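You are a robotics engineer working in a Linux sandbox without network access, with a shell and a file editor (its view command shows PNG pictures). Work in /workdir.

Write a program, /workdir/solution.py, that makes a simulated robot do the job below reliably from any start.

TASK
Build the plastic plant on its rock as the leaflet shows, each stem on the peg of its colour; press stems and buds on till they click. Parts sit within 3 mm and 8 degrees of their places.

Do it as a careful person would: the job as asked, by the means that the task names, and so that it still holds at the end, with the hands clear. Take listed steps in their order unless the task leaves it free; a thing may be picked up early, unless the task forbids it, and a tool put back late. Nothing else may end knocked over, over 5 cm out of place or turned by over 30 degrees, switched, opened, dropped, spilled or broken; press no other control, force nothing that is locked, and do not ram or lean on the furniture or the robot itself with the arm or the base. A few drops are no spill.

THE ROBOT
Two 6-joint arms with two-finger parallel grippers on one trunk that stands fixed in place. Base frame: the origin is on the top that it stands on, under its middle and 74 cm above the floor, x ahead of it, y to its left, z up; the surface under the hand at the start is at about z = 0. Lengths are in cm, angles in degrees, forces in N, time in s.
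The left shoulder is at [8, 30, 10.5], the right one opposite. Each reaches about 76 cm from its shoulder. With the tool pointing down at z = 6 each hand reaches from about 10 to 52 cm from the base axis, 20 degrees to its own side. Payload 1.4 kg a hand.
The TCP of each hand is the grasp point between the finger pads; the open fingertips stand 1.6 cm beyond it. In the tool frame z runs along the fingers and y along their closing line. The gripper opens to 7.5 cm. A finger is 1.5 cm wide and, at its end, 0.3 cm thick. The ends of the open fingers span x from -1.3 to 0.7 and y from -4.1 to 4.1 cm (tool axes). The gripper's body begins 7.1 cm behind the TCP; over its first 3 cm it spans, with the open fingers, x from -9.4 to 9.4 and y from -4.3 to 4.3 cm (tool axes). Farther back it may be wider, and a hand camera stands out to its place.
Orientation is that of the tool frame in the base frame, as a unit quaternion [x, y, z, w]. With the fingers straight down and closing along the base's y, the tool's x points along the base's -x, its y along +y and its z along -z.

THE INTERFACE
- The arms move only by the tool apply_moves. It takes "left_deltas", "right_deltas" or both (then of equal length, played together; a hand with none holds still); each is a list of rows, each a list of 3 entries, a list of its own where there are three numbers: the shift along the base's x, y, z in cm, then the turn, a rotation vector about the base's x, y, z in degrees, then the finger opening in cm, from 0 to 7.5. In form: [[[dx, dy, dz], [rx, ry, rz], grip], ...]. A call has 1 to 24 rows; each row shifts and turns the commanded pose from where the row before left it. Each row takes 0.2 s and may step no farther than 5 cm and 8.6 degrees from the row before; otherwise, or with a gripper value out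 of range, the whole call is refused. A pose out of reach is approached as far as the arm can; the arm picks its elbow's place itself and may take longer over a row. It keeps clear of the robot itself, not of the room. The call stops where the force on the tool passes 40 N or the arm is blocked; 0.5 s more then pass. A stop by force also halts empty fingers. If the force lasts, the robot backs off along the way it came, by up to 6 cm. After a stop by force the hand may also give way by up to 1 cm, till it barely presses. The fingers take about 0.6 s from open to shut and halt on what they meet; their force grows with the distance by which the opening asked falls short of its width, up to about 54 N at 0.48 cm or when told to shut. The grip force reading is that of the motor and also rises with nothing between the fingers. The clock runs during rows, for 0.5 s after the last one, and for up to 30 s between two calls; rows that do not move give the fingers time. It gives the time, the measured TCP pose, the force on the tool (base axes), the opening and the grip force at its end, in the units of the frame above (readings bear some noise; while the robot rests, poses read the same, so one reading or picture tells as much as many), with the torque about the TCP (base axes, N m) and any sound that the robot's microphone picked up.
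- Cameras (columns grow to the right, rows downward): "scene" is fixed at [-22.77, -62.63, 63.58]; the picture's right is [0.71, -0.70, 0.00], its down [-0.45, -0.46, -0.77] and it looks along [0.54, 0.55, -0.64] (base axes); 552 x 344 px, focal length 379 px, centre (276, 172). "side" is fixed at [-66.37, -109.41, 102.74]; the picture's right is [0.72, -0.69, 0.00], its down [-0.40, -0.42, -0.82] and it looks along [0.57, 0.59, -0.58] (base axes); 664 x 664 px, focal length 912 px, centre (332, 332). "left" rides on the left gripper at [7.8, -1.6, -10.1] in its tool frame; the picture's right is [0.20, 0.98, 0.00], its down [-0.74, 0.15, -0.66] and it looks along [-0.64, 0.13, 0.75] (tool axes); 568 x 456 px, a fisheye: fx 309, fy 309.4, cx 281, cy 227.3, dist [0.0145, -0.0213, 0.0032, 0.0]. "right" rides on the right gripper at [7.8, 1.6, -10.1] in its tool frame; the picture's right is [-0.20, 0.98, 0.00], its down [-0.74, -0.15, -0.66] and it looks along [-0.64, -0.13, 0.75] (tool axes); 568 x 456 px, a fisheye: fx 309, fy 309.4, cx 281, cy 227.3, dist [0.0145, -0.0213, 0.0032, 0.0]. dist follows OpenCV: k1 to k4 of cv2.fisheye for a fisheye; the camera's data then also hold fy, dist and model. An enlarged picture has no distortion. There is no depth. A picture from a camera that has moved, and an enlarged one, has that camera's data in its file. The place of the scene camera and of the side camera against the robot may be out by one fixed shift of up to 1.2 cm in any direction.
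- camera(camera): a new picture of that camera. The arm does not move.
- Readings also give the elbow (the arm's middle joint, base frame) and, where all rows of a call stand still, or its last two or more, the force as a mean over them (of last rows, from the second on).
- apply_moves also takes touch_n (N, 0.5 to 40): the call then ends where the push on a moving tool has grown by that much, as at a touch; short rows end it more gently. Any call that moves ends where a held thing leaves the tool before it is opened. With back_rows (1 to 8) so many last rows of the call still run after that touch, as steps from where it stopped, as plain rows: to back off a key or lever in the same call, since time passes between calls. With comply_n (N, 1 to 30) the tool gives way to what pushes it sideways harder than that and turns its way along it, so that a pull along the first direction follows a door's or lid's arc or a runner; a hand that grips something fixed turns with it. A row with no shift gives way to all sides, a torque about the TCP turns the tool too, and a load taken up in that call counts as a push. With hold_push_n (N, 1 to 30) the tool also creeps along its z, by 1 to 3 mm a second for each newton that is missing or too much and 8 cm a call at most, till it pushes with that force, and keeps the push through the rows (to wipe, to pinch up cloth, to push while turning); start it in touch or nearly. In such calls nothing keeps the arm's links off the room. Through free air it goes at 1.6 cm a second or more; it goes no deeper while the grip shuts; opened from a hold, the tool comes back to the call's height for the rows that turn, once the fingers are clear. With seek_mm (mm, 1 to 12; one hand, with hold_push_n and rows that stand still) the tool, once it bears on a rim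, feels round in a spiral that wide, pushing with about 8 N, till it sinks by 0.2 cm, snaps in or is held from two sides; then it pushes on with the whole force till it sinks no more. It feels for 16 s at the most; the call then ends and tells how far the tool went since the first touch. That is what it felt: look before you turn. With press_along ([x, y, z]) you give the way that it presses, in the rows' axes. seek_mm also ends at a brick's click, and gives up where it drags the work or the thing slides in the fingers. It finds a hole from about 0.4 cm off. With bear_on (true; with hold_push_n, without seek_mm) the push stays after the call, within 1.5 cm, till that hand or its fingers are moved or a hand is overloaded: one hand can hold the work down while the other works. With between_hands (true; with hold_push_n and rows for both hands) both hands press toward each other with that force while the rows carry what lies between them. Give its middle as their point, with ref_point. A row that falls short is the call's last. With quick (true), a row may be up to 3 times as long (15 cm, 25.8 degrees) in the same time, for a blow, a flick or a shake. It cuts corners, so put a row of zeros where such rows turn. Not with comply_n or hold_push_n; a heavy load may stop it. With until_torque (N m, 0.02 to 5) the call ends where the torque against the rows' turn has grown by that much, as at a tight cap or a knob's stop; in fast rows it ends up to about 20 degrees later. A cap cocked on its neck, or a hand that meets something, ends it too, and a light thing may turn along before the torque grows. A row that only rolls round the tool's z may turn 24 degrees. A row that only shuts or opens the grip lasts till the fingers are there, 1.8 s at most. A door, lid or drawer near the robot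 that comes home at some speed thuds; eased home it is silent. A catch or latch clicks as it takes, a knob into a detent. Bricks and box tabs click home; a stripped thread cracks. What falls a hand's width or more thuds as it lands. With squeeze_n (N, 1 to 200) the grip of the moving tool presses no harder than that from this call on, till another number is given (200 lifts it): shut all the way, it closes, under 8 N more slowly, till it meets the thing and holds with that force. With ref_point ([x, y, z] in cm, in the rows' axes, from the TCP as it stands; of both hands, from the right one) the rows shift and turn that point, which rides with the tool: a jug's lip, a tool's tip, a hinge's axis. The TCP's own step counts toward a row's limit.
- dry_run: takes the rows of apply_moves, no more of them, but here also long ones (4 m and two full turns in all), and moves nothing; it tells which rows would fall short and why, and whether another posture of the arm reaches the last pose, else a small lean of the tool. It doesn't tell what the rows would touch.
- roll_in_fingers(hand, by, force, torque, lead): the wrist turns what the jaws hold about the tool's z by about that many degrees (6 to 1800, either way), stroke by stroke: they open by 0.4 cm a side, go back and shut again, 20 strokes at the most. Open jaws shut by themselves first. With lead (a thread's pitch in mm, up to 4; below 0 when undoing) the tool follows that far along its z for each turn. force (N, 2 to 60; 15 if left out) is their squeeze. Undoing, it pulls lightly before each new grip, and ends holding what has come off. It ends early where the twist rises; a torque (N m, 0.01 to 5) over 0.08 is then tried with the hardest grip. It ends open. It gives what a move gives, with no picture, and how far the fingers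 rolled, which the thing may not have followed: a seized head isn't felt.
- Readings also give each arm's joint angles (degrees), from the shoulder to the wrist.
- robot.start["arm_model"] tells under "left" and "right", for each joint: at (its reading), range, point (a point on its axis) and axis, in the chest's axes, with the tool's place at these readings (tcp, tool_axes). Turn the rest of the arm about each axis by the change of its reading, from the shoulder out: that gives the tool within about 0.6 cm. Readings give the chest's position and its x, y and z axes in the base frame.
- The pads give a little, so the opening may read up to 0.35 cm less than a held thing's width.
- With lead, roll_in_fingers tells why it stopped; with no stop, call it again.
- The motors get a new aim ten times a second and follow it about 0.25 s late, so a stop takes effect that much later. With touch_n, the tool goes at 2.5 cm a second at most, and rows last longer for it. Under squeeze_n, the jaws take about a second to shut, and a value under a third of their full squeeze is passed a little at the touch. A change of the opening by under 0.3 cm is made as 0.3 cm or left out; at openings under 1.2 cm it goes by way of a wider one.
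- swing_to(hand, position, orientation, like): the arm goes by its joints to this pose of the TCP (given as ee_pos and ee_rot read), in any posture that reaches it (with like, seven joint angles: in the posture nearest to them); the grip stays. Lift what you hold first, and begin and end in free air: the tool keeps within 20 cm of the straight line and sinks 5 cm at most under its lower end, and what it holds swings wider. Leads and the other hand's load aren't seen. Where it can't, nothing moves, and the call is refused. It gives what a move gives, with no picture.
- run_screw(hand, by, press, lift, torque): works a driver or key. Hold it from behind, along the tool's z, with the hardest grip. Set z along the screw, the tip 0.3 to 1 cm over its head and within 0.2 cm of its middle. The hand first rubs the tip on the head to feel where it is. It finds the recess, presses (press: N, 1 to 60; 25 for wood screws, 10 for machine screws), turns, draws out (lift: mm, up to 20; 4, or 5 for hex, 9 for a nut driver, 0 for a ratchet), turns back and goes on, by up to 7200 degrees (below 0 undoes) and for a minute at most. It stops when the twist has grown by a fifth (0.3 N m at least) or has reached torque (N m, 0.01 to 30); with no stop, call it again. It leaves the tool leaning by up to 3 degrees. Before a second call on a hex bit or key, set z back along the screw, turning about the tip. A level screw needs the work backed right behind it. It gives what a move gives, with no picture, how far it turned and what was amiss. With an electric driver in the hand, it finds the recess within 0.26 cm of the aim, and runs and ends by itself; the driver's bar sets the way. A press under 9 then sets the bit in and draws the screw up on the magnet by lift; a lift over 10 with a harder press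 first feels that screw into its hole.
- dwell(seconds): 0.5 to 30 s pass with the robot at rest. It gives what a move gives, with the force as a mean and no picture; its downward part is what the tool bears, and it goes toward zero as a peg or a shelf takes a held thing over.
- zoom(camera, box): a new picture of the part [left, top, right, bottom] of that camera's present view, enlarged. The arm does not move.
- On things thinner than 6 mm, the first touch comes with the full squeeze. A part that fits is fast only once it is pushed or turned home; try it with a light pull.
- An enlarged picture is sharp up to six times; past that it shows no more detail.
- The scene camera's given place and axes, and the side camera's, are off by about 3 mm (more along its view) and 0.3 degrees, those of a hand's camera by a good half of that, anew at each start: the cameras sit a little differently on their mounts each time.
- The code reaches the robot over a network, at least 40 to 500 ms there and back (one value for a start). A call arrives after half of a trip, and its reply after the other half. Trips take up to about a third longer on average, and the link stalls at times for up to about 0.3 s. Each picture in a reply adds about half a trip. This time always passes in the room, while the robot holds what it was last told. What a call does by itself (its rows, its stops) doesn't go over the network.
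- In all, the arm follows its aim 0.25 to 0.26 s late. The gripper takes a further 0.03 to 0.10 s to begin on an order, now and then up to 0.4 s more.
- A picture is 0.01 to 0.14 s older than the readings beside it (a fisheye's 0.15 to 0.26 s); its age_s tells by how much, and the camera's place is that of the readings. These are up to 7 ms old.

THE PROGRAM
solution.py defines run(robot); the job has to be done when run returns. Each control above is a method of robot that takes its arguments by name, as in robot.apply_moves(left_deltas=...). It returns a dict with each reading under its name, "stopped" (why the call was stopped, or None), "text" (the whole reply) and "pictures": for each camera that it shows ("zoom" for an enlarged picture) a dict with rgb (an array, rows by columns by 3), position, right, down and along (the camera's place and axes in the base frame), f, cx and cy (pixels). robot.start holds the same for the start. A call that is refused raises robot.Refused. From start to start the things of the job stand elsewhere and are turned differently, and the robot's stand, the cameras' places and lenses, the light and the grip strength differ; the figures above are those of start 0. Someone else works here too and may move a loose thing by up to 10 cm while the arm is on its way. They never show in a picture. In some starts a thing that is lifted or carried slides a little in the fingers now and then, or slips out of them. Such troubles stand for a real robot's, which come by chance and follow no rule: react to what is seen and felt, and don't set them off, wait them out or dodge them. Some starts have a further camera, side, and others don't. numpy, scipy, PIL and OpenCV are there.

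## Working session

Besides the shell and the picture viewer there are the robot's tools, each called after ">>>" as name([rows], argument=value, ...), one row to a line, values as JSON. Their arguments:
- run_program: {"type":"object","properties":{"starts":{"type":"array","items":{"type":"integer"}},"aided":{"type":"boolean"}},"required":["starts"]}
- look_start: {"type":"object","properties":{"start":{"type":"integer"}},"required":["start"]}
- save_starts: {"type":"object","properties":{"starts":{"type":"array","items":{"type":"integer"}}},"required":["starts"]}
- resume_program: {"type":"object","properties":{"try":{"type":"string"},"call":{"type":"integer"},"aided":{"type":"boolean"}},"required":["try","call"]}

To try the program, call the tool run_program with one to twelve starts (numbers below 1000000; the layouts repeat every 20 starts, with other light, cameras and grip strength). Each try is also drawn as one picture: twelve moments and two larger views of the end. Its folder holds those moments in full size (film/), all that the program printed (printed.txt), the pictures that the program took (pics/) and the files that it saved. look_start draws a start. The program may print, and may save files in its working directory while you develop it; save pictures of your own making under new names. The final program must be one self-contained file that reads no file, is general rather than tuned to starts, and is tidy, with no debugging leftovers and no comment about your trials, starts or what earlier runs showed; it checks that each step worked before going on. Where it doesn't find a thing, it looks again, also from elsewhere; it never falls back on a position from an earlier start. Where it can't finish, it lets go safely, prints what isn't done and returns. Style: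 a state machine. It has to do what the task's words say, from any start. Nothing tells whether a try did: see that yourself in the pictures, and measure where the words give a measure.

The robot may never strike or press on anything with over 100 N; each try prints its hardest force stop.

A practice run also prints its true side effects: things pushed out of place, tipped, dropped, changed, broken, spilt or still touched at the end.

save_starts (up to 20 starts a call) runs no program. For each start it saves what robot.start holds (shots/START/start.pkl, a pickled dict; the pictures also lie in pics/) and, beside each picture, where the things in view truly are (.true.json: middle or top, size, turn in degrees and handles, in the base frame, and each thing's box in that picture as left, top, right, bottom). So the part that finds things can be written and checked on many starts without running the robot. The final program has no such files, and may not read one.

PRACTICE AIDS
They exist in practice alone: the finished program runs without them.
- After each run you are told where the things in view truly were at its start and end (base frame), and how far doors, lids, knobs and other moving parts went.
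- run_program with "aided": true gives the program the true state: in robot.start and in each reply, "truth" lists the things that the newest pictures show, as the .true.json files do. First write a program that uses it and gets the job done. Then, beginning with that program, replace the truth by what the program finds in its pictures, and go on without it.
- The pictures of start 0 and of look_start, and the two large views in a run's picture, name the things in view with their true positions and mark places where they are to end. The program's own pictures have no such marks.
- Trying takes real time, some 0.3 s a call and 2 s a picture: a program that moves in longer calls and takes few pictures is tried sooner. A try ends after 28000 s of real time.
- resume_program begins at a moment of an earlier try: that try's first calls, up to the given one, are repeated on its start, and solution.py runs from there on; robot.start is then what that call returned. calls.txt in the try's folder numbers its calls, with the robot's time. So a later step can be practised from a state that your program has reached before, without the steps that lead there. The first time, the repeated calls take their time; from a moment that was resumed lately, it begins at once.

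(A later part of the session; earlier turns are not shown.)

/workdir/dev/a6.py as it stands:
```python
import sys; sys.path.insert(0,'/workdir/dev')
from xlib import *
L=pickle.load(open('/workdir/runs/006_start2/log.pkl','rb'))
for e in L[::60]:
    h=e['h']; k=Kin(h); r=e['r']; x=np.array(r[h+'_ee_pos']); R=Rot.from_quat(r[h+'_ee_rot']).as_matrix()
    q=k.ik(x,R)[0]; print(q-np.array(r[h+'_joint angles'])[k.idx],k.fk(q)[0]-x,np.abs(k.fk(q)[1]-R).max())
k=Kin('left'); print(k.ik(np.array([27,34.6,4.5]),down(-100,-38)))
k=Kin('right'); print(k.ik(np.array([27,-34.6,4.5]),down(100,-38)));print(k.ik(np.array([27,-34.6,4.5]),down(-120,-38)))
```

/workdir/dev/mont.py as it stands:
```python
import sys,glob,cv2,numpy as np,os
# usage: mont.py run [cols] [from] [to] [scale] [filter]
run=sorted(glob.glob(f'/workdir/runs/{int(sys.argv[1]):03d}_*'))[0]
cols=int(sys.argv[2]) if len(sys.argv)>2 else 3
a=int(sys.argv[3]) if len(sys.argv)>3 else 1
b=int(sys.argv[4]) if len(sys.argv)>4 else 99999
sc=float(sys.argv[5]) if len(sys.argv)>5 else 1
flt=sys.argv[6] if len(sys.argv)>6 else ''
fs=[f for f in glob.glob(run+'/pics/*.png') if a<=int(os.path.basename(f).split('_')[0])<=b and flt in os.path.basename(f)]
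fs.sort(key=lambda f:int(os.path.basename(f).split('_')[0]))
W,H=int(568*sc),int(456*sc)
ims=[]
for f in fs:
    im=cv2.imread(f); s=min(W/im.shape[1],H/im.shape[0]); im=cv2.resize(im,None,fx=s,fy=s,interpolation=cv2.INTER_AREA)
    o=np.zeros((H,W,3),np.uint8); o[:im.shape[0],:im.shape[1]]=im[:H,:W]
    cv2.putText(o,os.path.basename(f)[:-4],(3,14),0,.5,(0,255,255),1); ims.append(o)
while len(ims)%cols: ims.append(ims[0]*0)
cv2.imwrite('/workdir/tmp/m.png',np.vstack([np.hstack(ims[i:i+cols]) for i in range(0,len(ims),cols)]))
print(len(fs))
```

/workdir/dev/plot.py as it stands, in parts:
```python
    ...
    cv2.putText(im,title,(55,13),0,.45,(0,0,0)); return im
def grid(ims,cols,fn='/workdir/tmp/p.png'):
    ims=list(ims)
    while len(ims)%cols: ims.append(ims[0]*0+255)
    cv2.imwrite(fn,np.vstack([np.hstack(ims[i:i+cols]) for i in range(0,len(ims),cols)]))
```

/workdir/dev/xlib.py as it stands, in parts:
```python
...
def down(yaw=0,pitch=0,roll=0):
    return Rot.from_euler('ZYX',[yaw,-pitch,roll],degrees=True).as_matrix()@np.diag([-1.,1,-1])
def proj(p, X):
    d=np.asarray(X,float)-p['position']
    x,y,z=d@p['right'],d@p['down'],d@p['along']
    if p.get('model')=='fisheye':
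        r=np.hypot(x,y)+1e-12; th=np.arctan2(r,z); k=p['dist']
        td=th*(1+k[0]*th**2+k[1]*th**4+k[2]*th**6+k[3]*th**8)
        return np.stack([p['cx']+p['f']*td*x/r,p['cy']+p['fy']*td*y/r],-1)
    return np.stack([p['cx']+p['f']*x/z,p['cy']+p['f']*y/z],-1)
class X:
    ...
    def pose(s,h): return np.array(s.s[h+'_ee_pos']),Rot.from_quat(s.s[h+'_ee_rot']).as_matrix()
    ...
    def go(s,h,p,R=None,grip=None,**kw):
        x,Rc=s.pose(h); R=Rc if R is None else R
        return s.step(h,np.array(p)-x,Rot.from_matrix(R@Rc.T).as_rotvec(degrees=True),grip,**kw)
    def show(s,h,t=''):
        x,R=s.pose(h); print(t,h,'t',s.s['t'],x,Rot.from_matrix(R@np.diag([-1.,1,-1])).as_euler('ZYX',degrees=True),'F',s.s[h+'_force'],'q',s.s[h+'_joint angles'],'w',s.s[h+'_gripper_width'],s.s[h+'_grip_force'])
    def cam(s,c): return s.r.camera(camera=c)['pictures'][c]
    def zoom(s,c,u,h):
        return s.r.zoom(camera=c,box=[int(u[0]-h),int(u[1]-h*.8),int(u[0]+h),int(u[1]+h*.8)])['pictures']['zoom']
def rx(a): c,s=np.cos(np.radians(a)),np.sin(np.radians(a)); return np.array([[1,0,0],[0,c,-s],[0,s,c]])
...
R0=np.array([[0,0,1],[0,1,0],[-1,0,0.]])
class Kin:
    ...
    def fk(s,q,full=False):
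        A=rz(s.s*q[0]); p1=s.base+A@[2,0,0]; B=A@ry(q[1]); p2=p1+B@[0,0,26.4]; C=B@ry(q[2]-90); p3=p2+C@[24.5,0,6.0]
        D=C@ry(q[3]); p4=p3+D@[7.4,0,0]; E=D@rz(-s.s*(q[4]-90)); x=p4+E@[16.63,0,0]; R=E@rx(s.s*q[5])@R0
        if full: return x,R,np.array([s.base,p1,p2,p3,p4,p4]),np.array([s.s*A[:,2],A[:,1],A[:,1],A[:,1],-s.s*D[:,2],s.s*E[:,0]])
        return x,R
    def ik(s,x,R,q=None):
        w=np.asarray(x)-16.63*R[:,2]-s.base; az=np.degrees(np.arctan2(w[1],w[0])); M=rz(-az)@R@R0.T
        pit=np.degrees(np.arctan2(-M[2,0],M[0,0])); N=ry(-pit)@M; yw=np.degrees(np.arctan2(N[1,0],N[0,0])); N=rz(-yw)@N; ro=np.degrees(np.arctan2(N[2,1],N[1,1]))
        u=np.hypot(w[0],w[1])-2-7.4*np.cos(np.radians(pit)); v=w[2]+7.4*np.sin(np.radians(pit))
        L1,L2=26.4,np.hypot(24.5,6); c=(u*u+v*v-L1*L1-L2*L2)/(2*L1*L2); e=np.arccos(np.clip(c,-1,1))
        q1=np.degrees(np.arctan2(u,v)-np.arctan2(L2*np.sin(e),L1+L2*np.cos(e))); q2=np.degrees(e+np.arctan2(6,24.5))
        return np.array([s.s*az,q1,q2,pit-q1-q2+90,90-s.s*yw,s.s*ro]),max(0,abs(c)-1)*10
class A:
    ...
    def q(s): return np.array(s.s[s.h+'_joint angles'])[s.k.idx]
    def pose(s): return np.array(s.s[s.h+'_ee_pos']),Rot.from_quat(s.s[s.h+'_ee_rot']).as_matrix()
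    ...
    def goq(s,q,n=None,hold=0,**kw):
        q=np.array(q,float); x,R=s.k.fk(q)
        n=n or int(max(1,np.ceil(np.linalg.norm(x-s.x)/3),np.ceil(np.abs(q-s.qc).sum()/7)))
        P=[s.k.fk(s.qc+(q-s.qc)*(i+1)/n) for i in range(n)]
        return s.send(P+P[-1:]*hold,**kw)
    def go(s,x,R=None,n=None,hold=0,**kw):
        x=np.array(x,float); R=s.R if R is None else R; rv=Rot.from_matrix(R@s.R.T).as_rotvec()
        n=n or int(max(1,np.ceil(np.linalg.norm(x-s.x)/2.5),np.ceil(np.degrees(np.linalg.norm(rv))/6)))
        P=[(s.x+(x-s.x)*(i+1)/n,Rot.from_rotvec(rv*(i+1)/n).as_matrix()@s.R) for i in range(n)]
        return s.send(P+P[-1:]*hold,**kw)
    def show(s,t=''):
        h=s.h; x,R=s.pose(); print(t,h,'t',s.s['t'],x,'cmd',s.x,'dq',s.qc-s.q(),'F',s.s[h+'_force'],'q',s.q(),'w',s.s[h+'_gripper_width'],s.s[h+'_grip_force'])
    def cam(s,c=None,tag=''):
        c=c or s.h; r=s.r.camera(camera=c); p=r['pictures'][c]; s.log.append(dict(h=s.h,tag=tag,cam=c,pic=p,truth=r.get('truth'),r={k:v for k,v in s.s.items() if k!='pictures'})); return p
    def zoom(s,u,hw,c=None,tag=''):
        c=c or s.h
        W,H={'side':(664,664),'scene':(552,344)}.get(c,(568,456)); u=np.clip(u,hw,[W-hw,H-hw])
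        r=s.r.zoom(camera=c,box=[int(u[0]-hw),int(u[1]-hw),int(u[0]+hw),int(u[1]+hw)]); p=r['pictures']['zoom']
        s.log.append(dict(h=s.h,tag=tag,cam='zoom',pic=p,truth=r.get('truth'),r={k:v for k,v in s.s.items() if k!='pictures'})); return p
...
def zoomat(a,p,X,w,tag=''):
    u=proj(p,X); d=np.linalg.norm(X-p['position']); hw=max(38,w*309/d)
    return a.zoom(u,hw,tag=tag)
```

View /workdir/tmp/m.png

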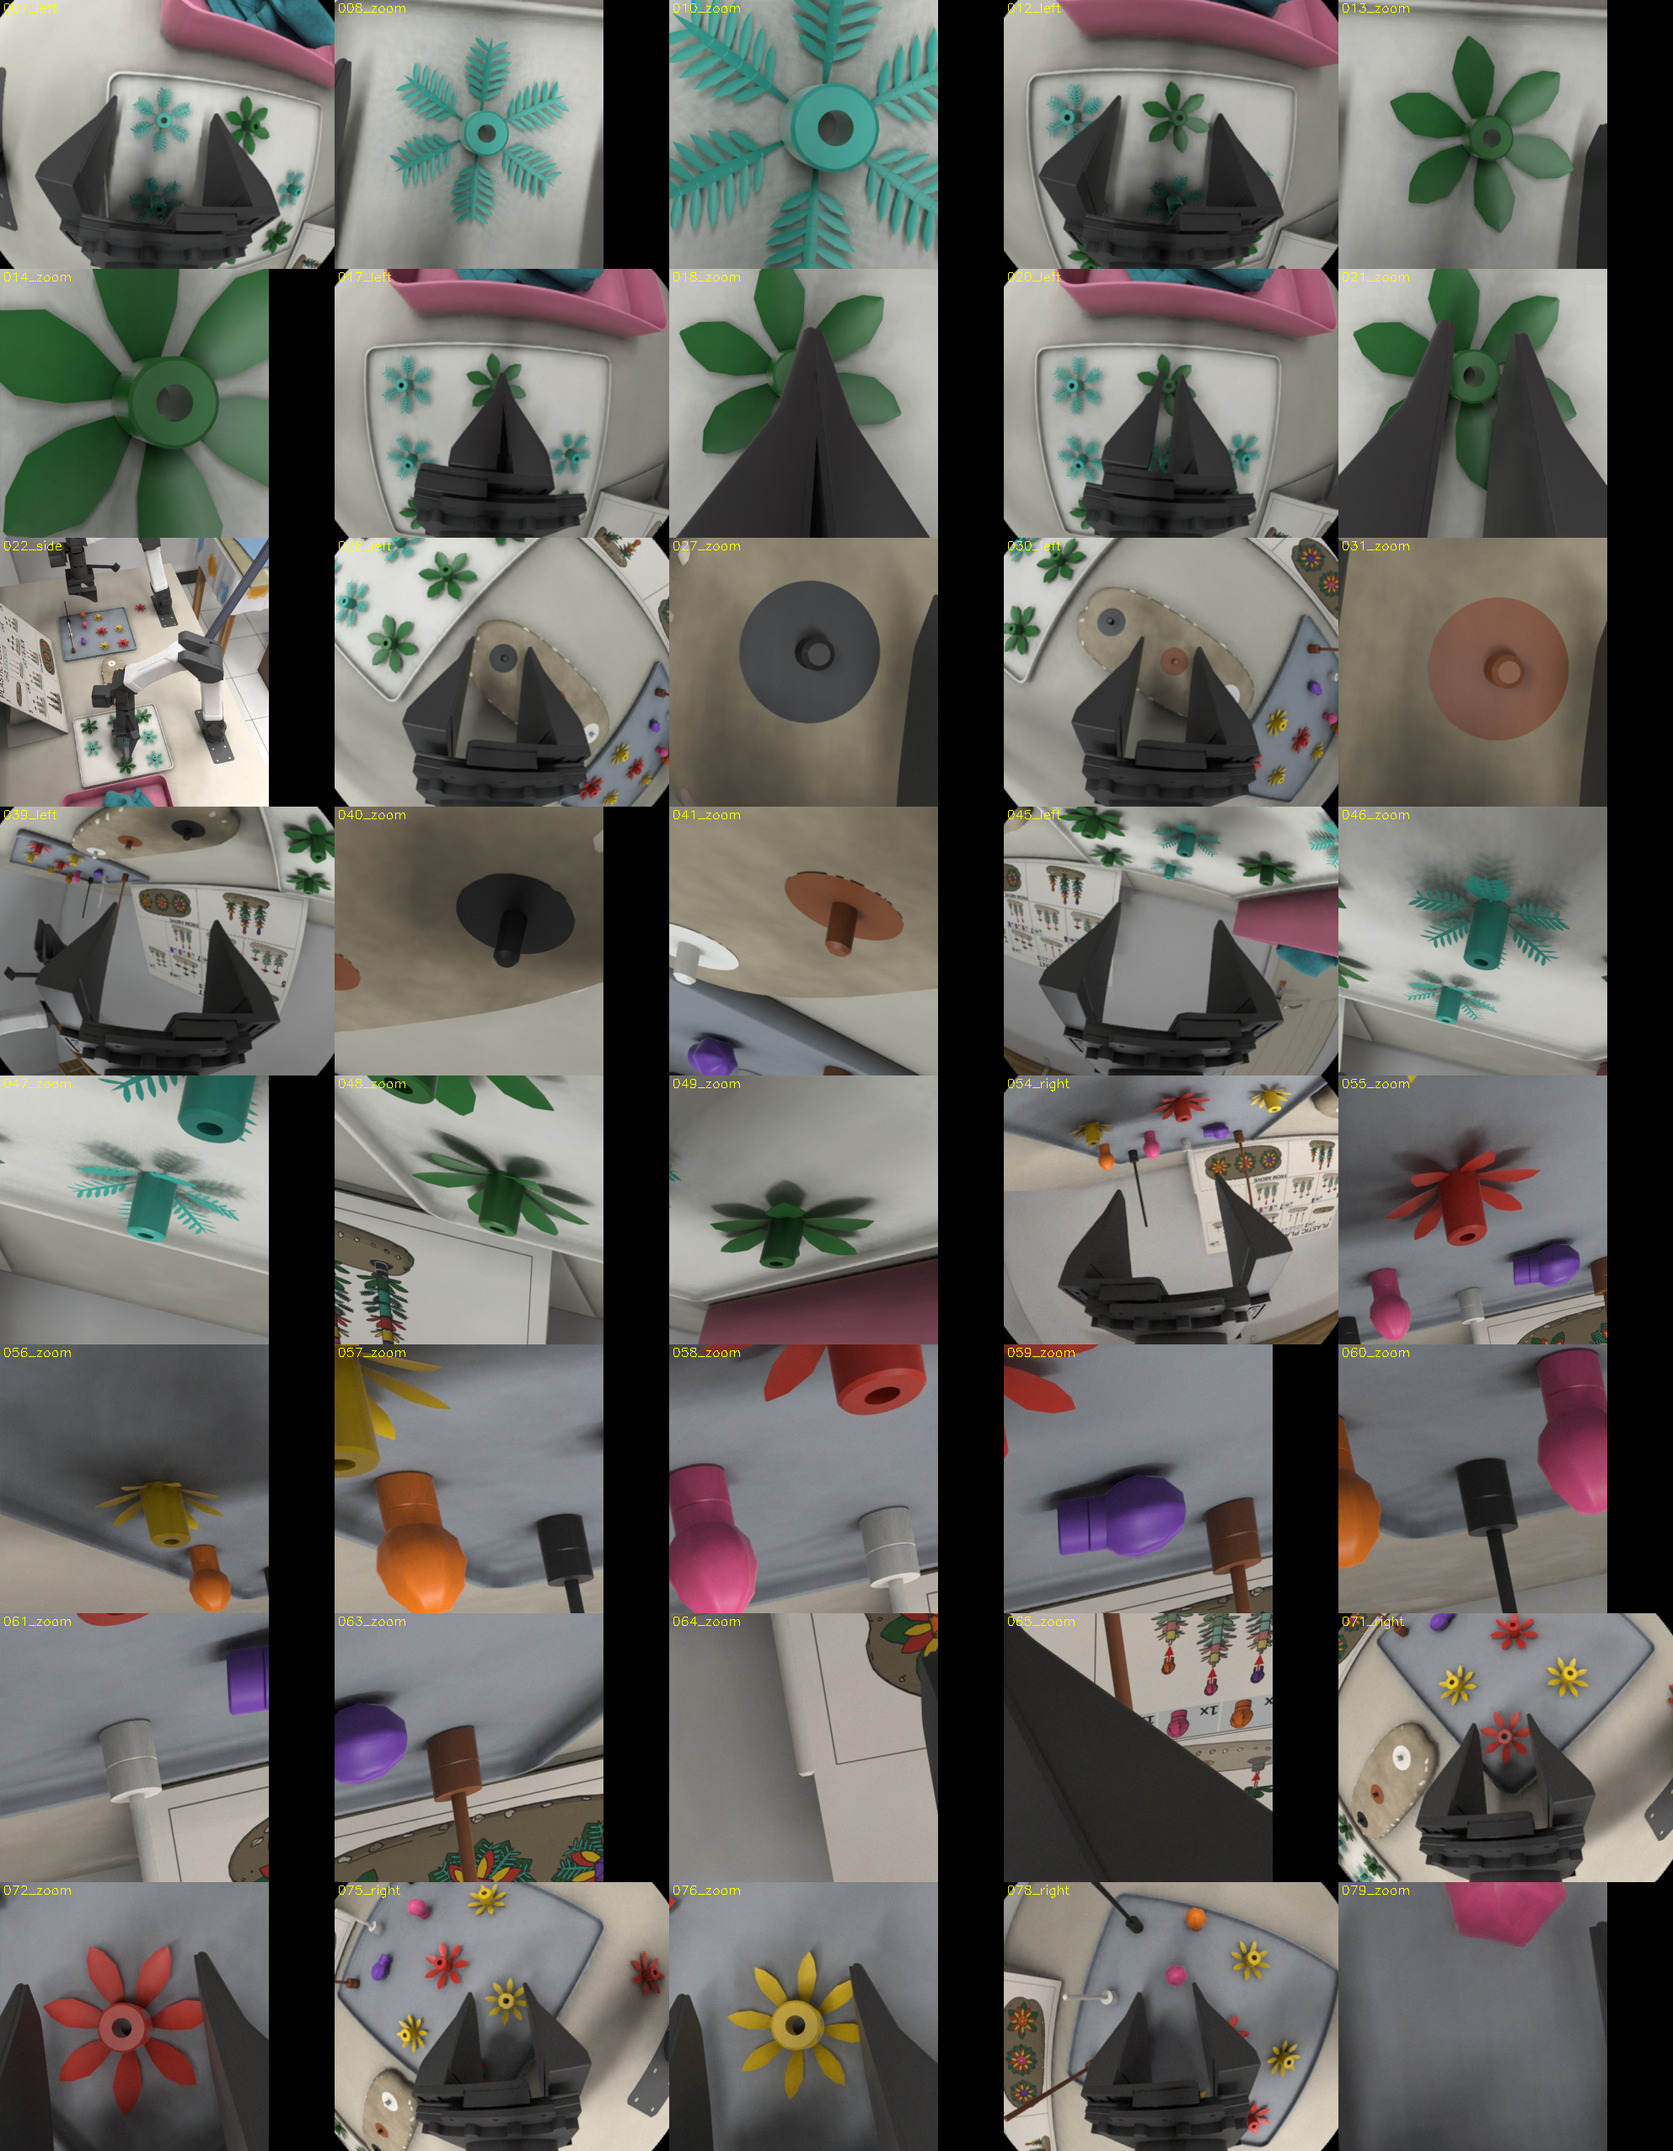

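```bash
cd /workdir; python3 - <<'EOF'
s=open('dev/xlib.py').read()
s=s.replace("x=p4+E@[16.63,0,0]; R=E@rx(s.s*q[5])@R0","R=E@rx(s.s*q[5])@R0; x=p4+R@[4.4,0,16.63]").replace("w=np.asarray(x)-16.63*R[:,2]-s.base","w=np.asarray(x)-R@[4.4,0,16.63]-s.base")
open('dev/xlib.py','w').write(s)
EOF
python3 dev/a6.py
cat > dev/e4.py <<'EOF'
def run(robot):
    log=[]
    a=A(robot,'left',log); b=A(robot,'right',log)
    a.go([34,29,16]); b.go([34,-29,16])
    b.go([28,-12,12],down(0,0),hold=1); b.show()
    a.go([28,22,17],down(-60,35)); a.go([26,8,16],down(-90,49),hold=1); a.show()
    for g in [7.5,1.2,0]:
        b.go(b.x,grip=g,hold=3); b.show()
        p=a.cam(); log[-1]['b']=dict(b.s); x,R=b.pose(); zoomat(a,p,x+[2,0,5],12); log[-1]['b']=dict(b.s);  zoomat(a,p,x,3); log[-1]['b']=dict(b.s)
    b.go([28,-12,12],down(90,0),grip=1.2,hold=1); b.show()
    p=a.cam(); x,R=b.pose(); zoomat(a,p,x+[0,0,5],12); log[-1]['b']=dict(b.s); zoomat(a,p,x,3); log[-1]['b']=dict(b.s)
    b.go(b.x,grip=7.5,hold=3);  zoomat(a,p,x+[0,0,5],12); log[-1]['b']=dict(b.s)
    for c in ['scene','side']:
        p=a.cam(c); u=proj(p,x+[0,0,6]); a.zoom(u,70,c)
    pickle.dump(log,open('log.pkl','wb'))
EOF
cat dev/xlib.py dev/e4.py > solution.py
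```

```text
[ 0.02 -0.02 -0.02  0.07 -0.01  0.02] [ 0.  0. -0.] 3.3306690738754696e-16
[-0.07 -0.02  0.06 -0.03 -0.12 -0.09] [-0.  0.  0.] 1.1861171766991419e-16
[ 0.03  0.06 -0.09  0.07  0.13  0.  ] [ 0.  0. -0.] 2.220446049250313e-16
[-0.02  0.01 -0.03  0.1   0.03  0.03] [0. 0. 0.] 1.1102230246251565e-16
[ 0.1  -0.11  0.13 -0.08  0.04  0.09] [ 0.  0. -0.] 3.3306690738754696e-16
[-0.07  0.    0.08 -0.02  0.04 -0.04] [-0.  0.  0.] 1.6653345369377348e-16
[ 0.02  0.01 -0.03  0.03  0.03  0.09] [-0.  0.  0.] 2.7755575615628914e-16
[ 0.04  0.09 -0.11  0.08  0.03 -0.  ] [ 0. -0.  0.] 2.220446049250313e-16
[ 0.01  0.05 -0.01 -0.03 -0.02 -0.12] [ 0.  0. -0.] 1.1102230246251565e-16
[ 0.06  0.06 -0.06  0.06  0.04  0.1 ] [-0. -0. -0.] 1.1102230246251565e-16
(array([ 25.54,  -0.66, 140.23,  52.25, 126.38, -70.56]), 0)
(array([ 25.54,  -0.66, 140.23,  52.25, 126.38, -70.56]), 0)
(array([-49.34,   2.5 , 137.23,  54.78,  54.48,  65.99]), 0)
```

>>> run_program(starts=[2])

```text
start 2: the program ran to its end; ended at 31 s after 27 calls; force stops 0; side effects: none; picture: runs/009_start2/film.png
truly, at the start (base frame, cm): cast rock base middle [33.0, 2.0, 1.4], turned -90.0 degrees; broad green leaf ring middle [45.0, 18.8, 1.3], turned 90.0 degrees; feathery teal leaf ring middle [45.0, 26.7, 1.3], turned 113.0 degrees; feathery teal leaf ring middle [36.0, 26.7, 1.3], turned 136.0 degrees; red leaf ring middle [33.7, -22.7, 1.3], turned 159.0 degrees; small yellow leaf ring middle [33.8, -30.7, 1.3], turned -178.0 degrees; broad green leaf ring middle [36.0, 34.6, 1.3], turned 101.0 degrees; broad green leaf ring middle [36.0, 18.8, 1.3], turned 124.0 degrees; feathery teal leaf ring middle [27.0, 34.6, 1.3], turned 147.0 degrees; feathery teal leaf ring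 middle [27.0, 26.7, 1.3], turned 170.0 degrees; red leaf ring middle [15.5, -33.1, 0.9], turned -100.0 degrees; small yellow leaf ring middle [33.8, -14.7, 1.3], turned -144.0 degrees; broad green leaf ring middle [27.0, 18.8, 1.3], turned 112.0 degrees; red leaf ring middle [26.6, -14.6, 1.3], turned 135.0 degrees; small yellow leaf ring middle [26.7, -22.7, 1.3], turned 158.0 degrees; black plant stem middle [46.0, -30.7, 6.3], turned -90.0 degrees
truly, at the end (base frame, cm): cast rock base middle [33.0, 2.0, 1.4], turned -90.0 degrees; broad green leaf ring middle [45.0, 18.8, 1.3], turned 90.0 degrees; feathery teal leaf ring middle [45.0, 26.7, 1.3], turned 113.0 degrees; feathery teal leaf ring middle [36.0, 26.7, 1.3], turned 136.0 degrees; red leaf ring middle [33.7, -22.7, 1.3], turned 159.0 degrees; small yellow leaf ring middle [33.8, -30.7, 1.3], turned -178.0 degrees; broad green leaf ring middle [36.0, 34.6, 1.3], turned 101.0 degrees; broad green leaf ring middle [36.0, 18.8, 1.3], turned 124.0 degrees; feathery teal leaf ring middle [27.0, 34.6, 1.3], turned 147.0 degrees; feathery teal leaf ring middle [27.0, 26.7, 1.3], turned 170.0 degrees; red leaf ring middle [15.5, -33.1, 0.9], turned -100.0 degrees; small yellow leaf ring middle [33.8, -14.7, 1.3], turned -144.0 degrees; broad green leaf ring middle [27.0, 18.8, 1.3], turned 112.0 degrees; red leaf ring middle [26.6, -14.6, 1.3], turned 135.0 degrees; small yellow leaf ring middle [26.7, -22.7, 1.3], turned 158.0 degrees; black plant stem middle [46.0, -30.7, 6.3], turned -90.0 degrees
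 right t 5.5 [ 27.83 -12.07  12.19] cmd [ 28. -12.  12.] dq [ 0.39  0.53 -0.26 -0.07  0.9   0.99] F [1.7, 0.2, 1.5] q [33.9  9.8 94.7 75.3 89.1 33.3] w 7.49 0.0
 left t 11.0 [26.17  8.56 16.15] cmd [26.  8. 16.] dq [ 0.47  0.71  0.12 -0.75 -1.27 -0.57] F [0.6, 1.1, 2.3] q [ 31.2 -17.3 118.5  47.6  51.3 -46.2] w 7.49 0.1
 right t 12.6 [ 27.82 -12.08  12.14] cmd [ 28. -12.  12.] dq [ 0.29  0.43 -0.26 -0.07  0.8   0.59] F [1.0, 0.6, 0.6] q [34.   9.9 94.7 75.3 89.2 33.7] w 7.49 0.1
 right t 15.9 [ 27.86 -12.12  12.15] cmd [ 28. -12.  12.] dq [ 0.29  0.43 -0.26 -0.07  0.6   0.49] F [0.6, 0.1, 1.2] q [34.   9.9 94.7 75.3 89.4 33.8] w 1.23 0.0
 right t 19.2 [ 27.84 -12.11  12.14] cmd [ 28. -12.  12.] dq [ 0.29  0.43 -0.36 -0.07  0.6   0.49] F [-0.2, -0.8, 0.3] q [34.   9.9 94.8 75.3 89.4 33.8] w 0.0 41.0
 right t 24.8 [ 28.13 -11.89  11.74] cmd [ 28. -12.  12.] dq [ 0.52 -1.19  0.77 -0.38  0.7  -0.78] F [4.1, 3.4, 1.5] q [ 45.   10.3  95.1  75.4  89.3 -43.7] w 1.19 0.1
```

```bash
cd /workdir; python3 dev/mont.py 9 4 1 100 0.85
```

```text
17
```

View /workdir/tmp/m.png

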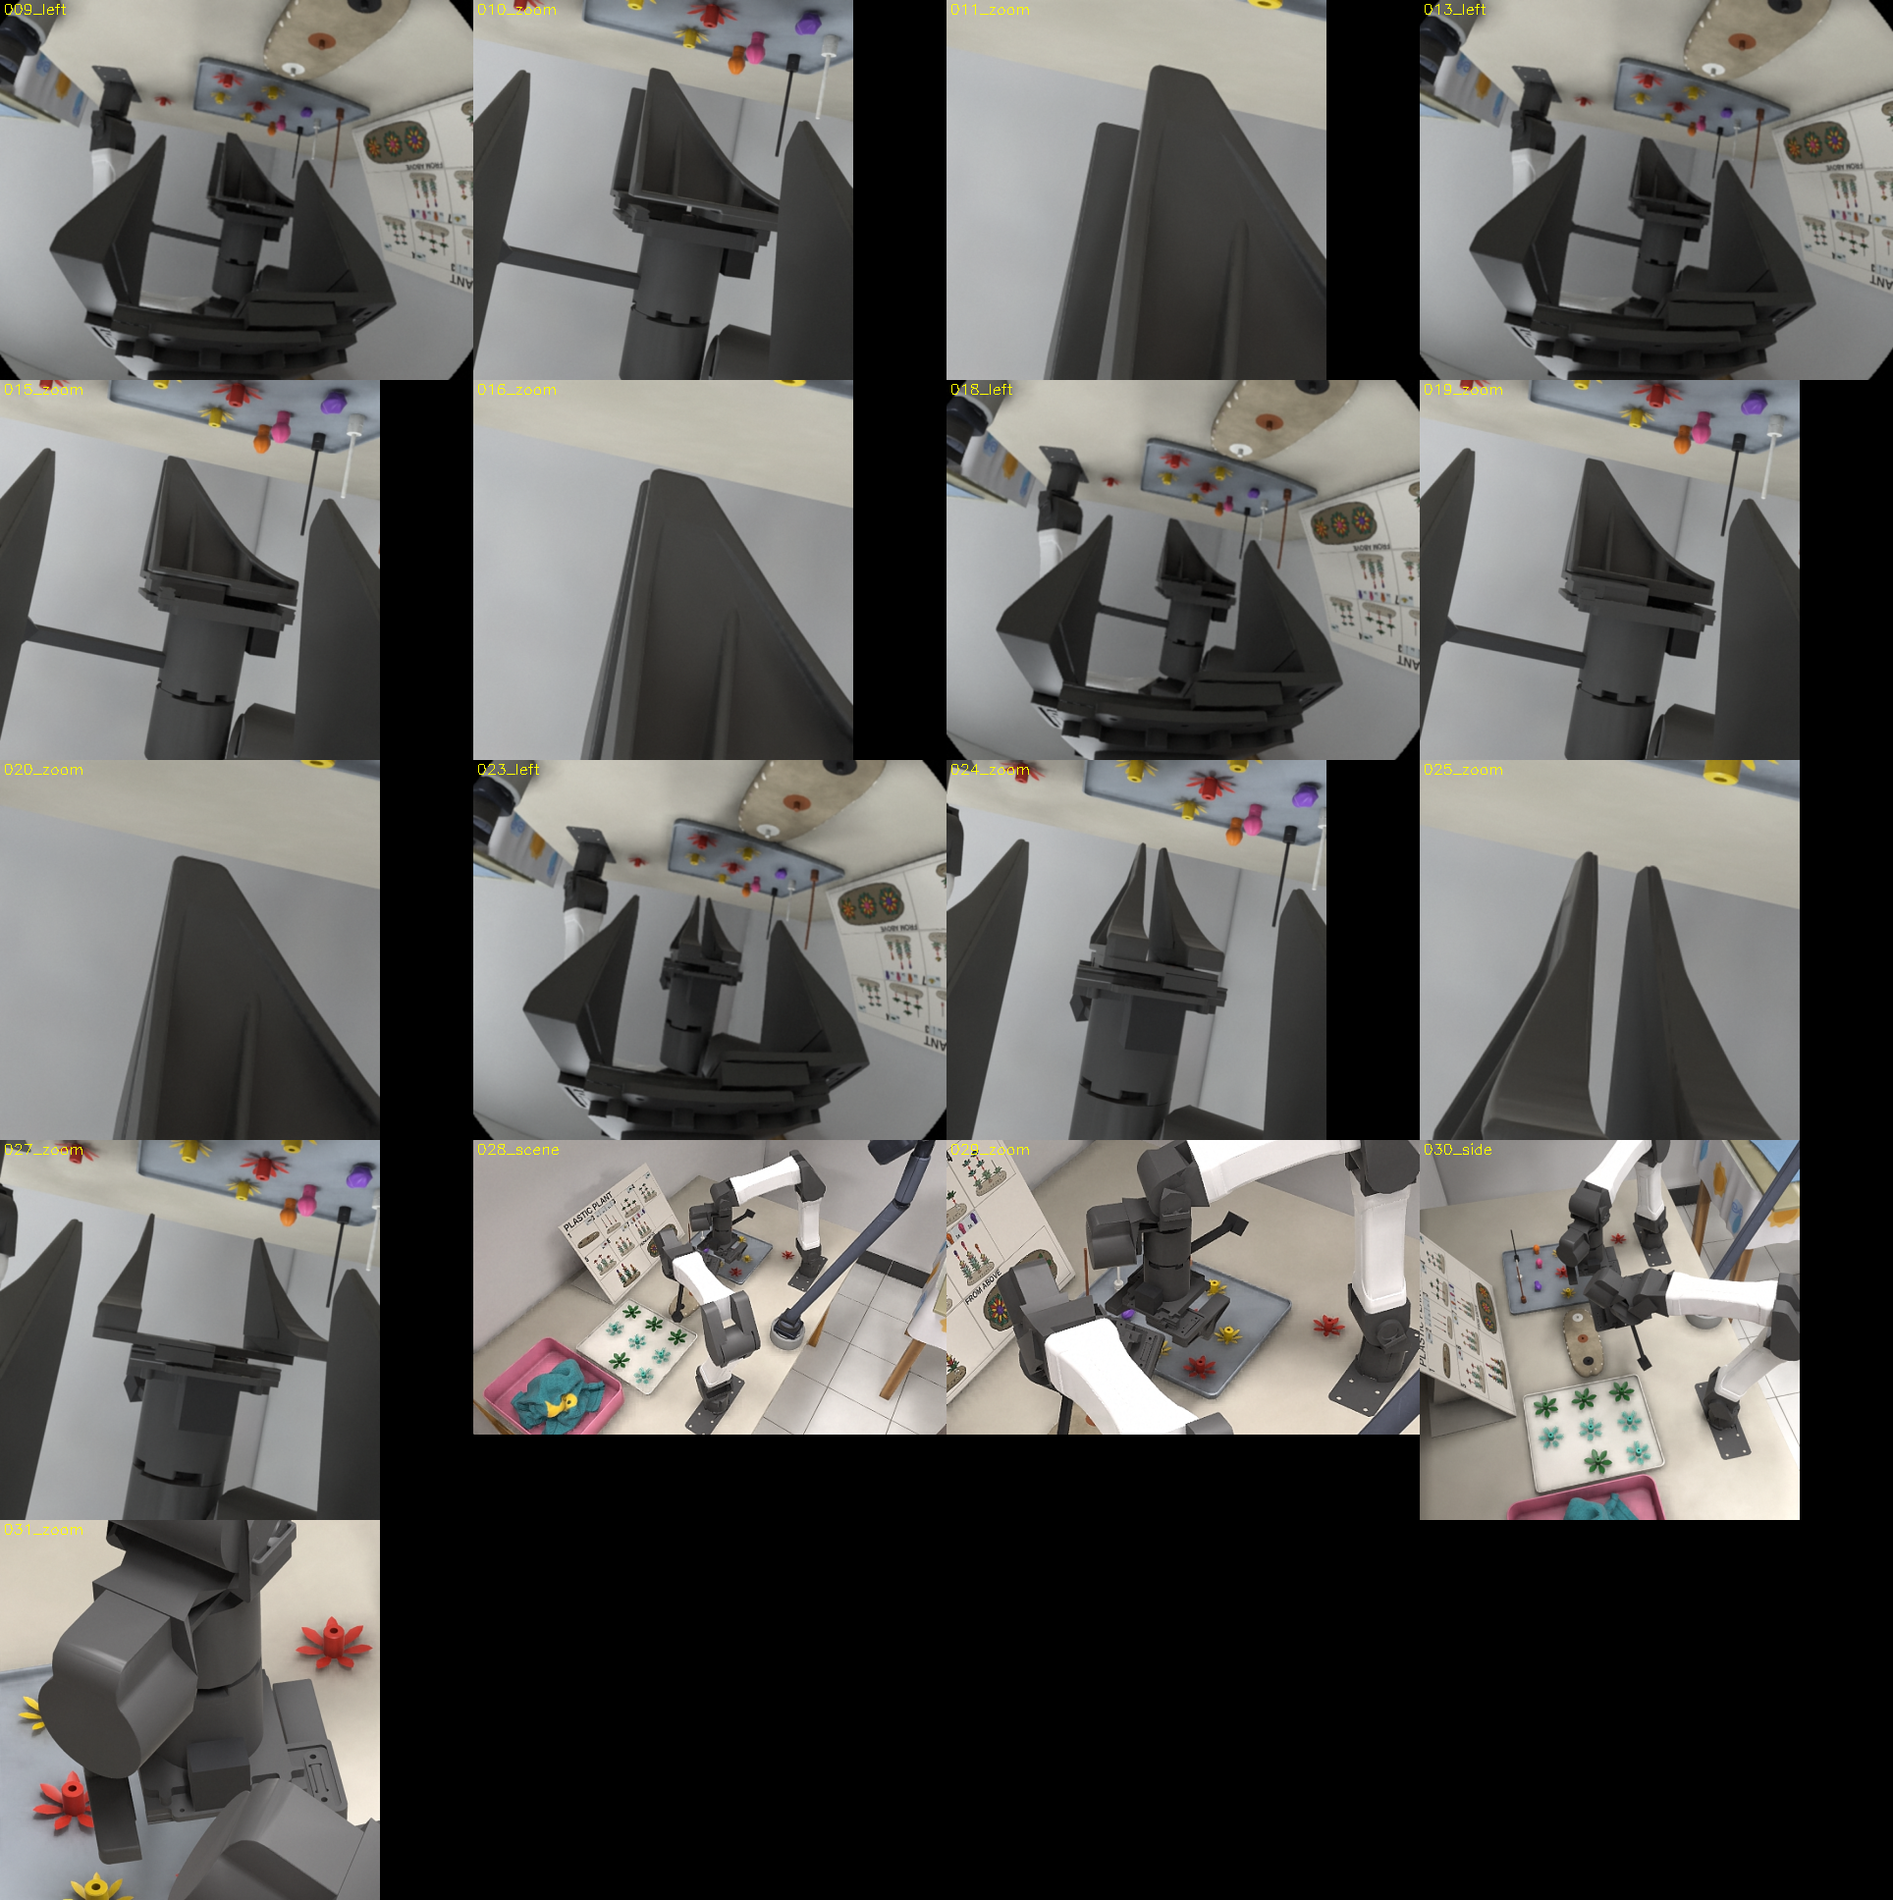

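```bash
cd /workdir; cat > dev/a7.py <<'EOF'
import sys; sys.path.insert(0,'/workdir/dev')
from xlib import *
L=pickle.load(open('/workdir/runs/009_start2/log.pkl','rb'))
E=[e for e in L if 'b' in e and e.get('cam')=='zoom']
out=[]
for e,rng,ax in [(E[4],(-12,12,-20,4),0),(E[5],(-4.5,1.5,-3.5,2.5),0),(E[8],(-12,12,-20,4),1),(E[7],(-3,3,-3.5,2.5),1)]:
    b=e['b']; x=np.array(b['right_ee_pos']); R=Rot.from_quat(b['right_ee_rot']).as_matrix(); p=e['pic']
    N=720; u,v=np.meshgrid(np.linspace(rng[0],rng[1],N),np.linspace(rng[2],rng[3],N))
    P=x+u[...,None]*R[:,ax]+v[...,None]*R[:,2]
    uv=proj(p,P).astype(np.float32); im=cv2.remap(p['rgb'][:,:,::-1],uv[...,0],uv[...,1],cv2.INTER_LINEAR)
    im=(255*(im/255.)**.6).astype(np.uint8); st=2 if rng[1]>5 else .5
    for t in np.arange(rng[0],rng[1],st):
        c=int((t-rng[0])/(rng[1]-rng[0])*N); im[:,c]=im[:,c]//2+(0,0,127); cv2.putText(im,f'{t:g}',(c+2,12),0,.4,(0,0,255))
    for t in np.arange(rng[2],rng[3],st):
        c=int((t-rng[2])/(rng[3]-rng[2])*N); im[c]=im[c]//2+(0,0,127); cv2.putText(im,f'{t:g}',(2,c-2),0,.4,(0,0,255))
    out.append(im)
cv2.imwrite('/workdir/tmp/p.png',np.vstack([np.hstack(out[:2]),np.hstack(out[2:])]))
EOF
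python3 dev/a7.py
```

```text
(no output)
```

View /workdir/tmp/p.png

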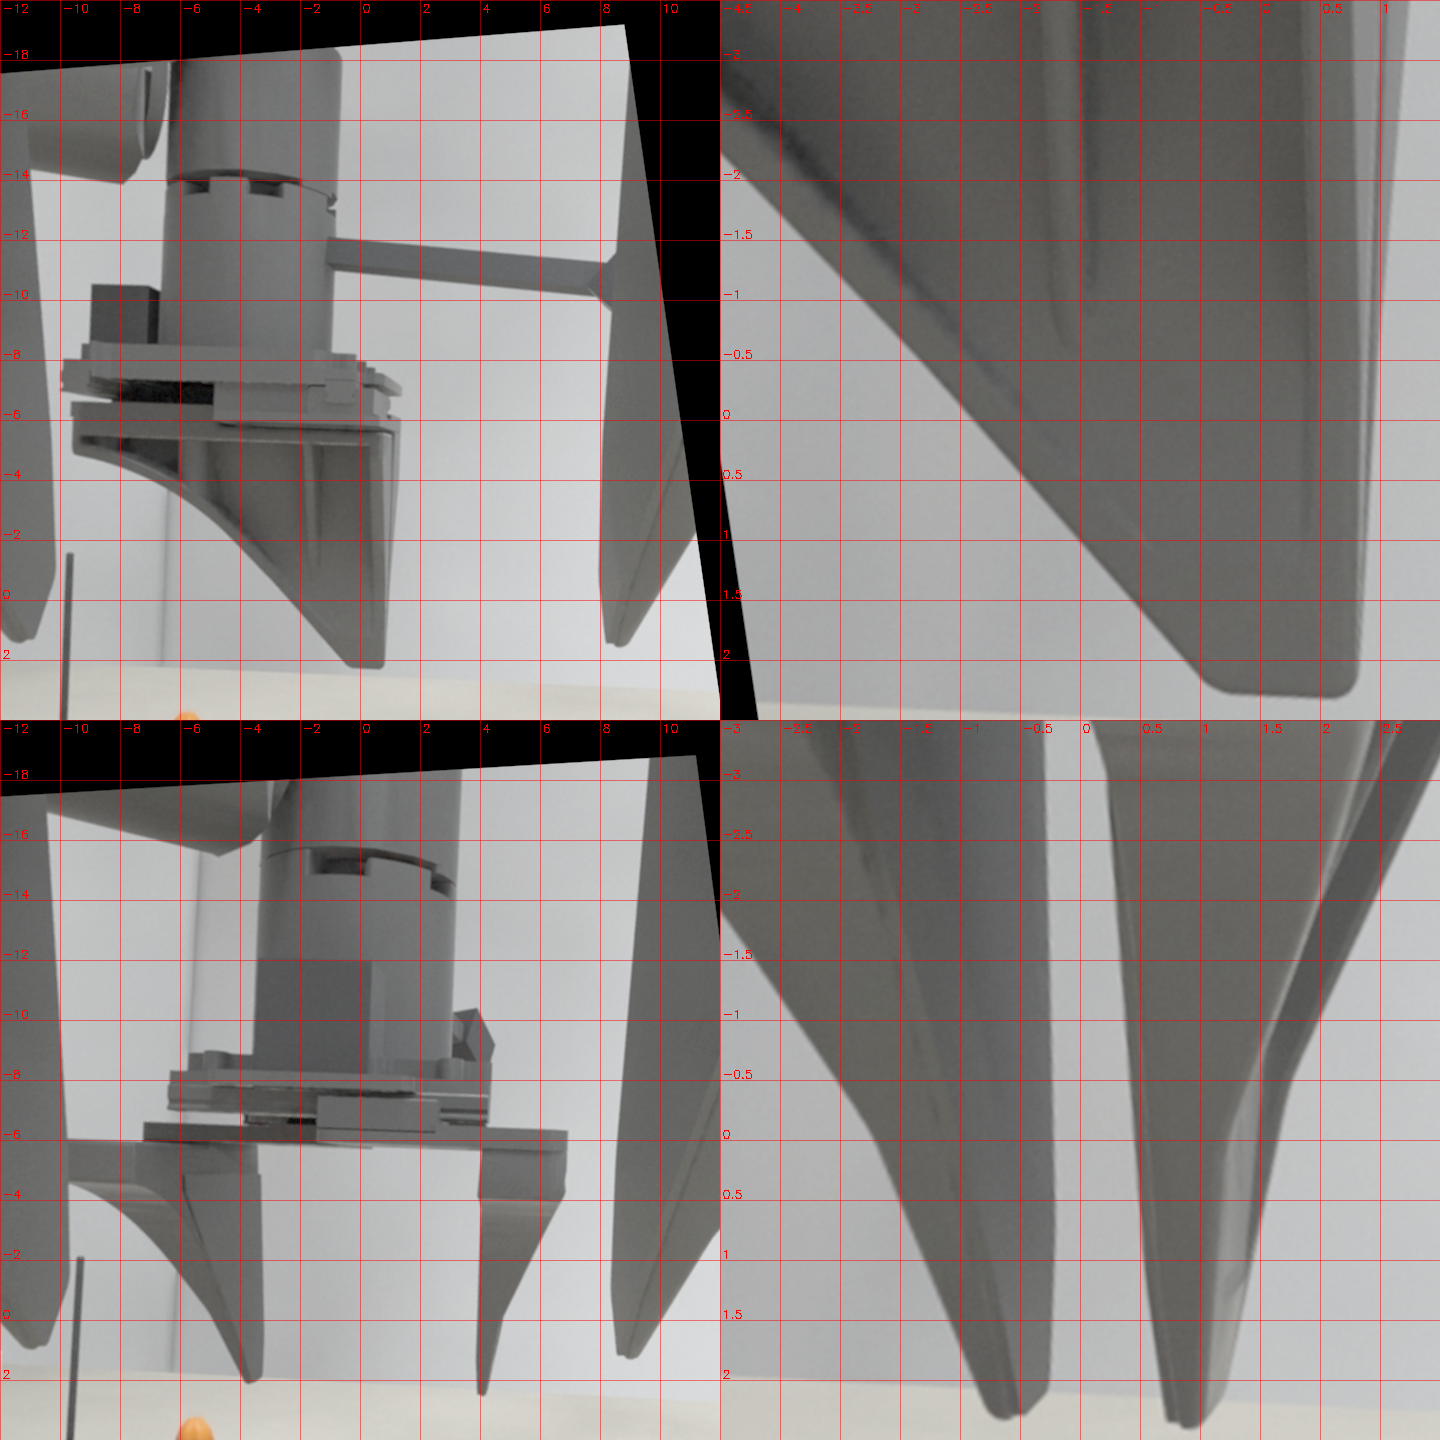

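```bash
cd /workdir; cat > dev/e5.py <<'EOF'
def run(robot):
    log=[]
    a=A(robot,'left',log); b=A(robot,'right',log)
    a.go([34,29,16]); b.go([34,-29,16])
    a.go([35,18,6],down(-22,30),hold=1); a.show()
    p=a.cam(); X=np.array([36,18.8,2.2]); u=proj(p,X)
    q0=a.qc.copy()
    for j in range(6):
        st=[.6,.7,.7,1,1,1.5][j]
        for k in [3,2,1,0,-1,-2,-3,-2,-1,0,1,2,3,0]:
            q=q0.copy(); q[j]+=k*st
            a.goq(q,n=1,hold=1,tag=f'sweep{j}'); a.zoom(u,75,tag=f'sweep{j}'); log[-1]['qc']=a.qc.copy()
    a.go([34,29,16],down(0,20))
    b.go([30,-44,12],down(-20,20),grip=0)
    for pos,R in [([36,-46],down(-25,30)),([36,-46],down(10,15))]:
        b.go([*pos,5],R); b.go([*pos,2.5],R,hold=1); b.show()
        r=b.go([*pos,0],n=10,touch_n=5); b.show('touch'); print(r['text'])
        for i in range(3): b.go(b.x,n=2); b.show('still')
        for i in range(10): b.go(b.x+[0,0,-.4],n=1,hold=3,tag='press'); b.show('press')
        for i in range(14): b.go(b.x+[0,0,.4],n=1,hold=3,tag='press'); b.show('unpress')
        b.go(b.x+[0,0,5]); b.show('up')
    pickle.dump(log,open('log.pkl','wb'))
EOF
cat dev/xlib.py dev/e5.py > solution.py
```

```text
(no output)
```

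>>> run_program(starts=[2])

```text
start 2: the program ran to its end; ended at 252 s after 236 calls; force stops 0; side effects: none; picture: runs/010_start2/film.png
truly, at the start (base frame, cm): cast rock base middle [33.0, 2.0, 1.4], turned -90.0 degrees; broad green leaf ring middle [45.0, 18.8, 1.3], turned 90.0 degrees; feathery teal leaf ring middle [45.0, 26.7, 1.3], turned 113.0 degrees; feathery teal leaf ring middle [36.0, 26.7, 1.3], turned 136.0 degrees; red leaf ring middle [33.7, -22.7, 1.3], turned 159.0 degrees; small yellow leaf ring middle [33.8, -30.7, 1.3], turned -178.0 degrees; broad green leaf ring middle [36.0, 34.6, 1.3], turned 101.0 degrees; broad green leaf ring middle [36.0, 18.8, 1.3], turned 124.0 degrees; feathery teal leaf ring middle [27.0, 34.6, 1.3], turned 147.0 degrees; feathery teal leaf ring middle [27.0, 26.7, 1.3], turned 170.0 degrees; red leaf ring middle [15.5, -33.1, 0.9], turned -100.0 degrees; small yellow leaf ring middle [33.8, -14.7, 1.3], turned -144.0 degrees; broad green leaf ring middle [27.0, 18.8, 1.3], turned 112.0 degrees; red leaf ring middle [26.6, -14.6, 1.3], turned 135.0 degrees; small yellow leaf ring middle [26.7, -22.7, 1.3], turned 158.0 degrees; black plant stem middle [46.0, -30.7, 6.3], turned -90.0 degrees
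truly, at the end (base frame, cm): cast rock base middle [33.0, 2.0, 1.4], turned -90.0 degrees; broad green leaf ring middle [45.0, 18.8, 1.3], turned 90.0 degrees; feathery teal leaf ring middle [45.0, 26.7, 1.3], turned 113.0 degrees; feathery teal leaf ring middle [36.0, 26.7, 1.3], turned 136.0 degrees; red leaf ring middle [33.7, -22.7, 1.3], turned 159.0 degrees; small yellow leaf ring middle [33.8, -30.7, 1.3], turned -178.0 degrees; broad green leaf ring middle [36.0, 34.6, 1.3], turned 101.0 degrees; broad green leaf ring middle [36.0, 18.8, 1.3], turned 124.0 degrees; feathery teal leaf ring middle [27.0, 34.6, 1.3], turned 147.0 degrees; feathery teal leaf ring middle [27.0, 26.7, 1.3], turned 170.0 degrees; red leaf ring middle [15.5, -33.1, 0.9], turned -100.0 degrees; small yellow leaf ring middle [33.8, -14.7, 1.3], turned -144.0 degrees; broad green leaf ring middle [27.0, 18.8, 1.3], turned 112.0 degrees; red leaf ring middle [26.6, -14.6, 1.3], turned 135.0 degrees; small yellow leaf ring middle [26.7, -22.7, 1.3], turned 158.0 degrees; black plant stem middle [46.0, -30.7, 6.3], turned -90.0 degrees
.0 [ 36.   -46.35   1.64] cmd [ 36.  -46.   -3.2] dq [ 0.27  5.96  4.21 -8.68 -0.7  -0.37] F [-3.8, 1.2, 18.2] q [-28.4  14.9 112.2  39.5  81.5 -36.8] w 0.0 42.2
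unpress right t 232.7 [ 36.   -46.33   1.67] cmd [ 36.  -46.   -2.8] dq [ 0.17  5.47  3.93 -7.8  -0.7  -0.37] F [-3.4, 0.8, 16.9] q [-28.3  14.9 112.1  39.5  81.5 -36.8] w 0.0 42.5
unpress right t 234.2 [ 36.   -46.33   1.68] cmd [ 36.  -46.   -2.4] dq [ 0.17  5.    3.53 -6.93 -0.7  -0.37] F [-5.4, 1.3, 12.7] q [-28.3  14.9 112.1  39.5  81.5 -36.8] w 0.0 42.0
unpress right t 235.8 [ 36.   -46.34   1.67] cmd [ 36. -46.  -2.] dq [ 0.17  4.54  3.12 -6.16 -0.7  -0.37] F [-3.6, 1.1, 10.7] q [-28.3  14.9 112.1  39.6  81.5 -36.8] w 0.0 42.3
unpress right t 237.5 [ 36.   -46.34   1.69] cmd [ 36.  -46.   -1.6] dq [ 0.17  4.19  2.69 -5.28 -0.7  -0.37] F [-3.5, 0.6, 8.8] q [-28.3  14.8 112.1  39.6  81.5 -36.8] w 0.0 42.7
unpress right t 239.1 [ 36.01 -46.32   1.71] cmd [ 36.  -46.   -1.2] dq [ 0.17  3.75  2.35 -4.51 -0.7  -0.47] F [-4.0, 0.5, 5.6] q [-28.3  14.8 112.   39.7  81.5 -36.7] w 0.0 42.3
unpress right t 240.8 [ 36.   -46.34   1.75] cmd [ 36.  -46.   -0.8] dq [ 0.17  3.33  1.9  -3.63 -0.7  -0.47] F [-4.4, 0.6, 3.6] q [-28.3  14.8 112.   39.7  81.5 -36.7] w 0.0 42.0
unpress right t 242.4 [ 35.99 -46.35   1.77] cmd [ 36.  -46.   -0.4] dq [ 0.17  2.92  1.43 -2.85 -0.7  -0.37] F [-3.8, 2.6, 1.3] q [-28.3  14.8 112.   39.8  81.5 -36.8] w 0.0 43.0
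unpress right t 244.0 [ 35.71 -46.18   1.77] cmd [ 36. -46.  -0.] dq [ 0.17  2.52  1.05 -2.88 -0.7  -0.37] F [-3.9, 1.8, -0.6] q [-28.3  14.8 111.9  40.7  81.5 -36.8] w 0.0 42.1
unpress right t 245.6 [ 35.66 -46.13   2.03] cmd [ 36.  -46.    0.4] dq [ 0.17  2.13  1.16 -3.   -0.7  -0.37] F [-3.8, 1.9, -1.6] q [-28.3  14.8 111.3  41.7  81.5 -36.8] w 0.0 42.1
unpress right t 247.3 [ 35.48 -46.01   2.1 ] cmd [ 36.  -46.    0.8] dq [ 0.07  1.76  0.85 -2.92 -0.7  -0.37] F [-3.1, 1.3, -0.8] q [-28.2  14.8 111.1  42.5  81.5 -36.8] w 0.0 42.5
unpress right t 248.9 [ 35.63 -46.08   2.51] cmd [ 36.  -46.    1.2] dq [ 0.17  1.4   1.33 -3.04 -0.7  -0.37] F [-2.9, 1.1, -1.4] q [-28.3  14.8 110.1  43.5  81.5 -36.8] w 0.0 42.5
unpress right t 250.5 [ 35.46 -45.98   2.64] cmd [ 36.  -46.    1.6] dq [ 0.07  1.15  1.1  -3.06 -0.7  -0.47] F [-2.1, 0.6, -2.7] q [-28.2  14.7 109.8  44.4  81.5 -36.7] w 0.0 41.9
up right t 251.7 [ 36.22 -46.31   7.39] cmd [ 36.  -46.    6.6] dq [-0.03 -0.21  2.02 -1.51 -0.7  -0.47] F [-1.1, 0.2, -1.8] q [-28.1  12.8 101.1  53.9  81.5 -36.7] w 0.0 42.7
```

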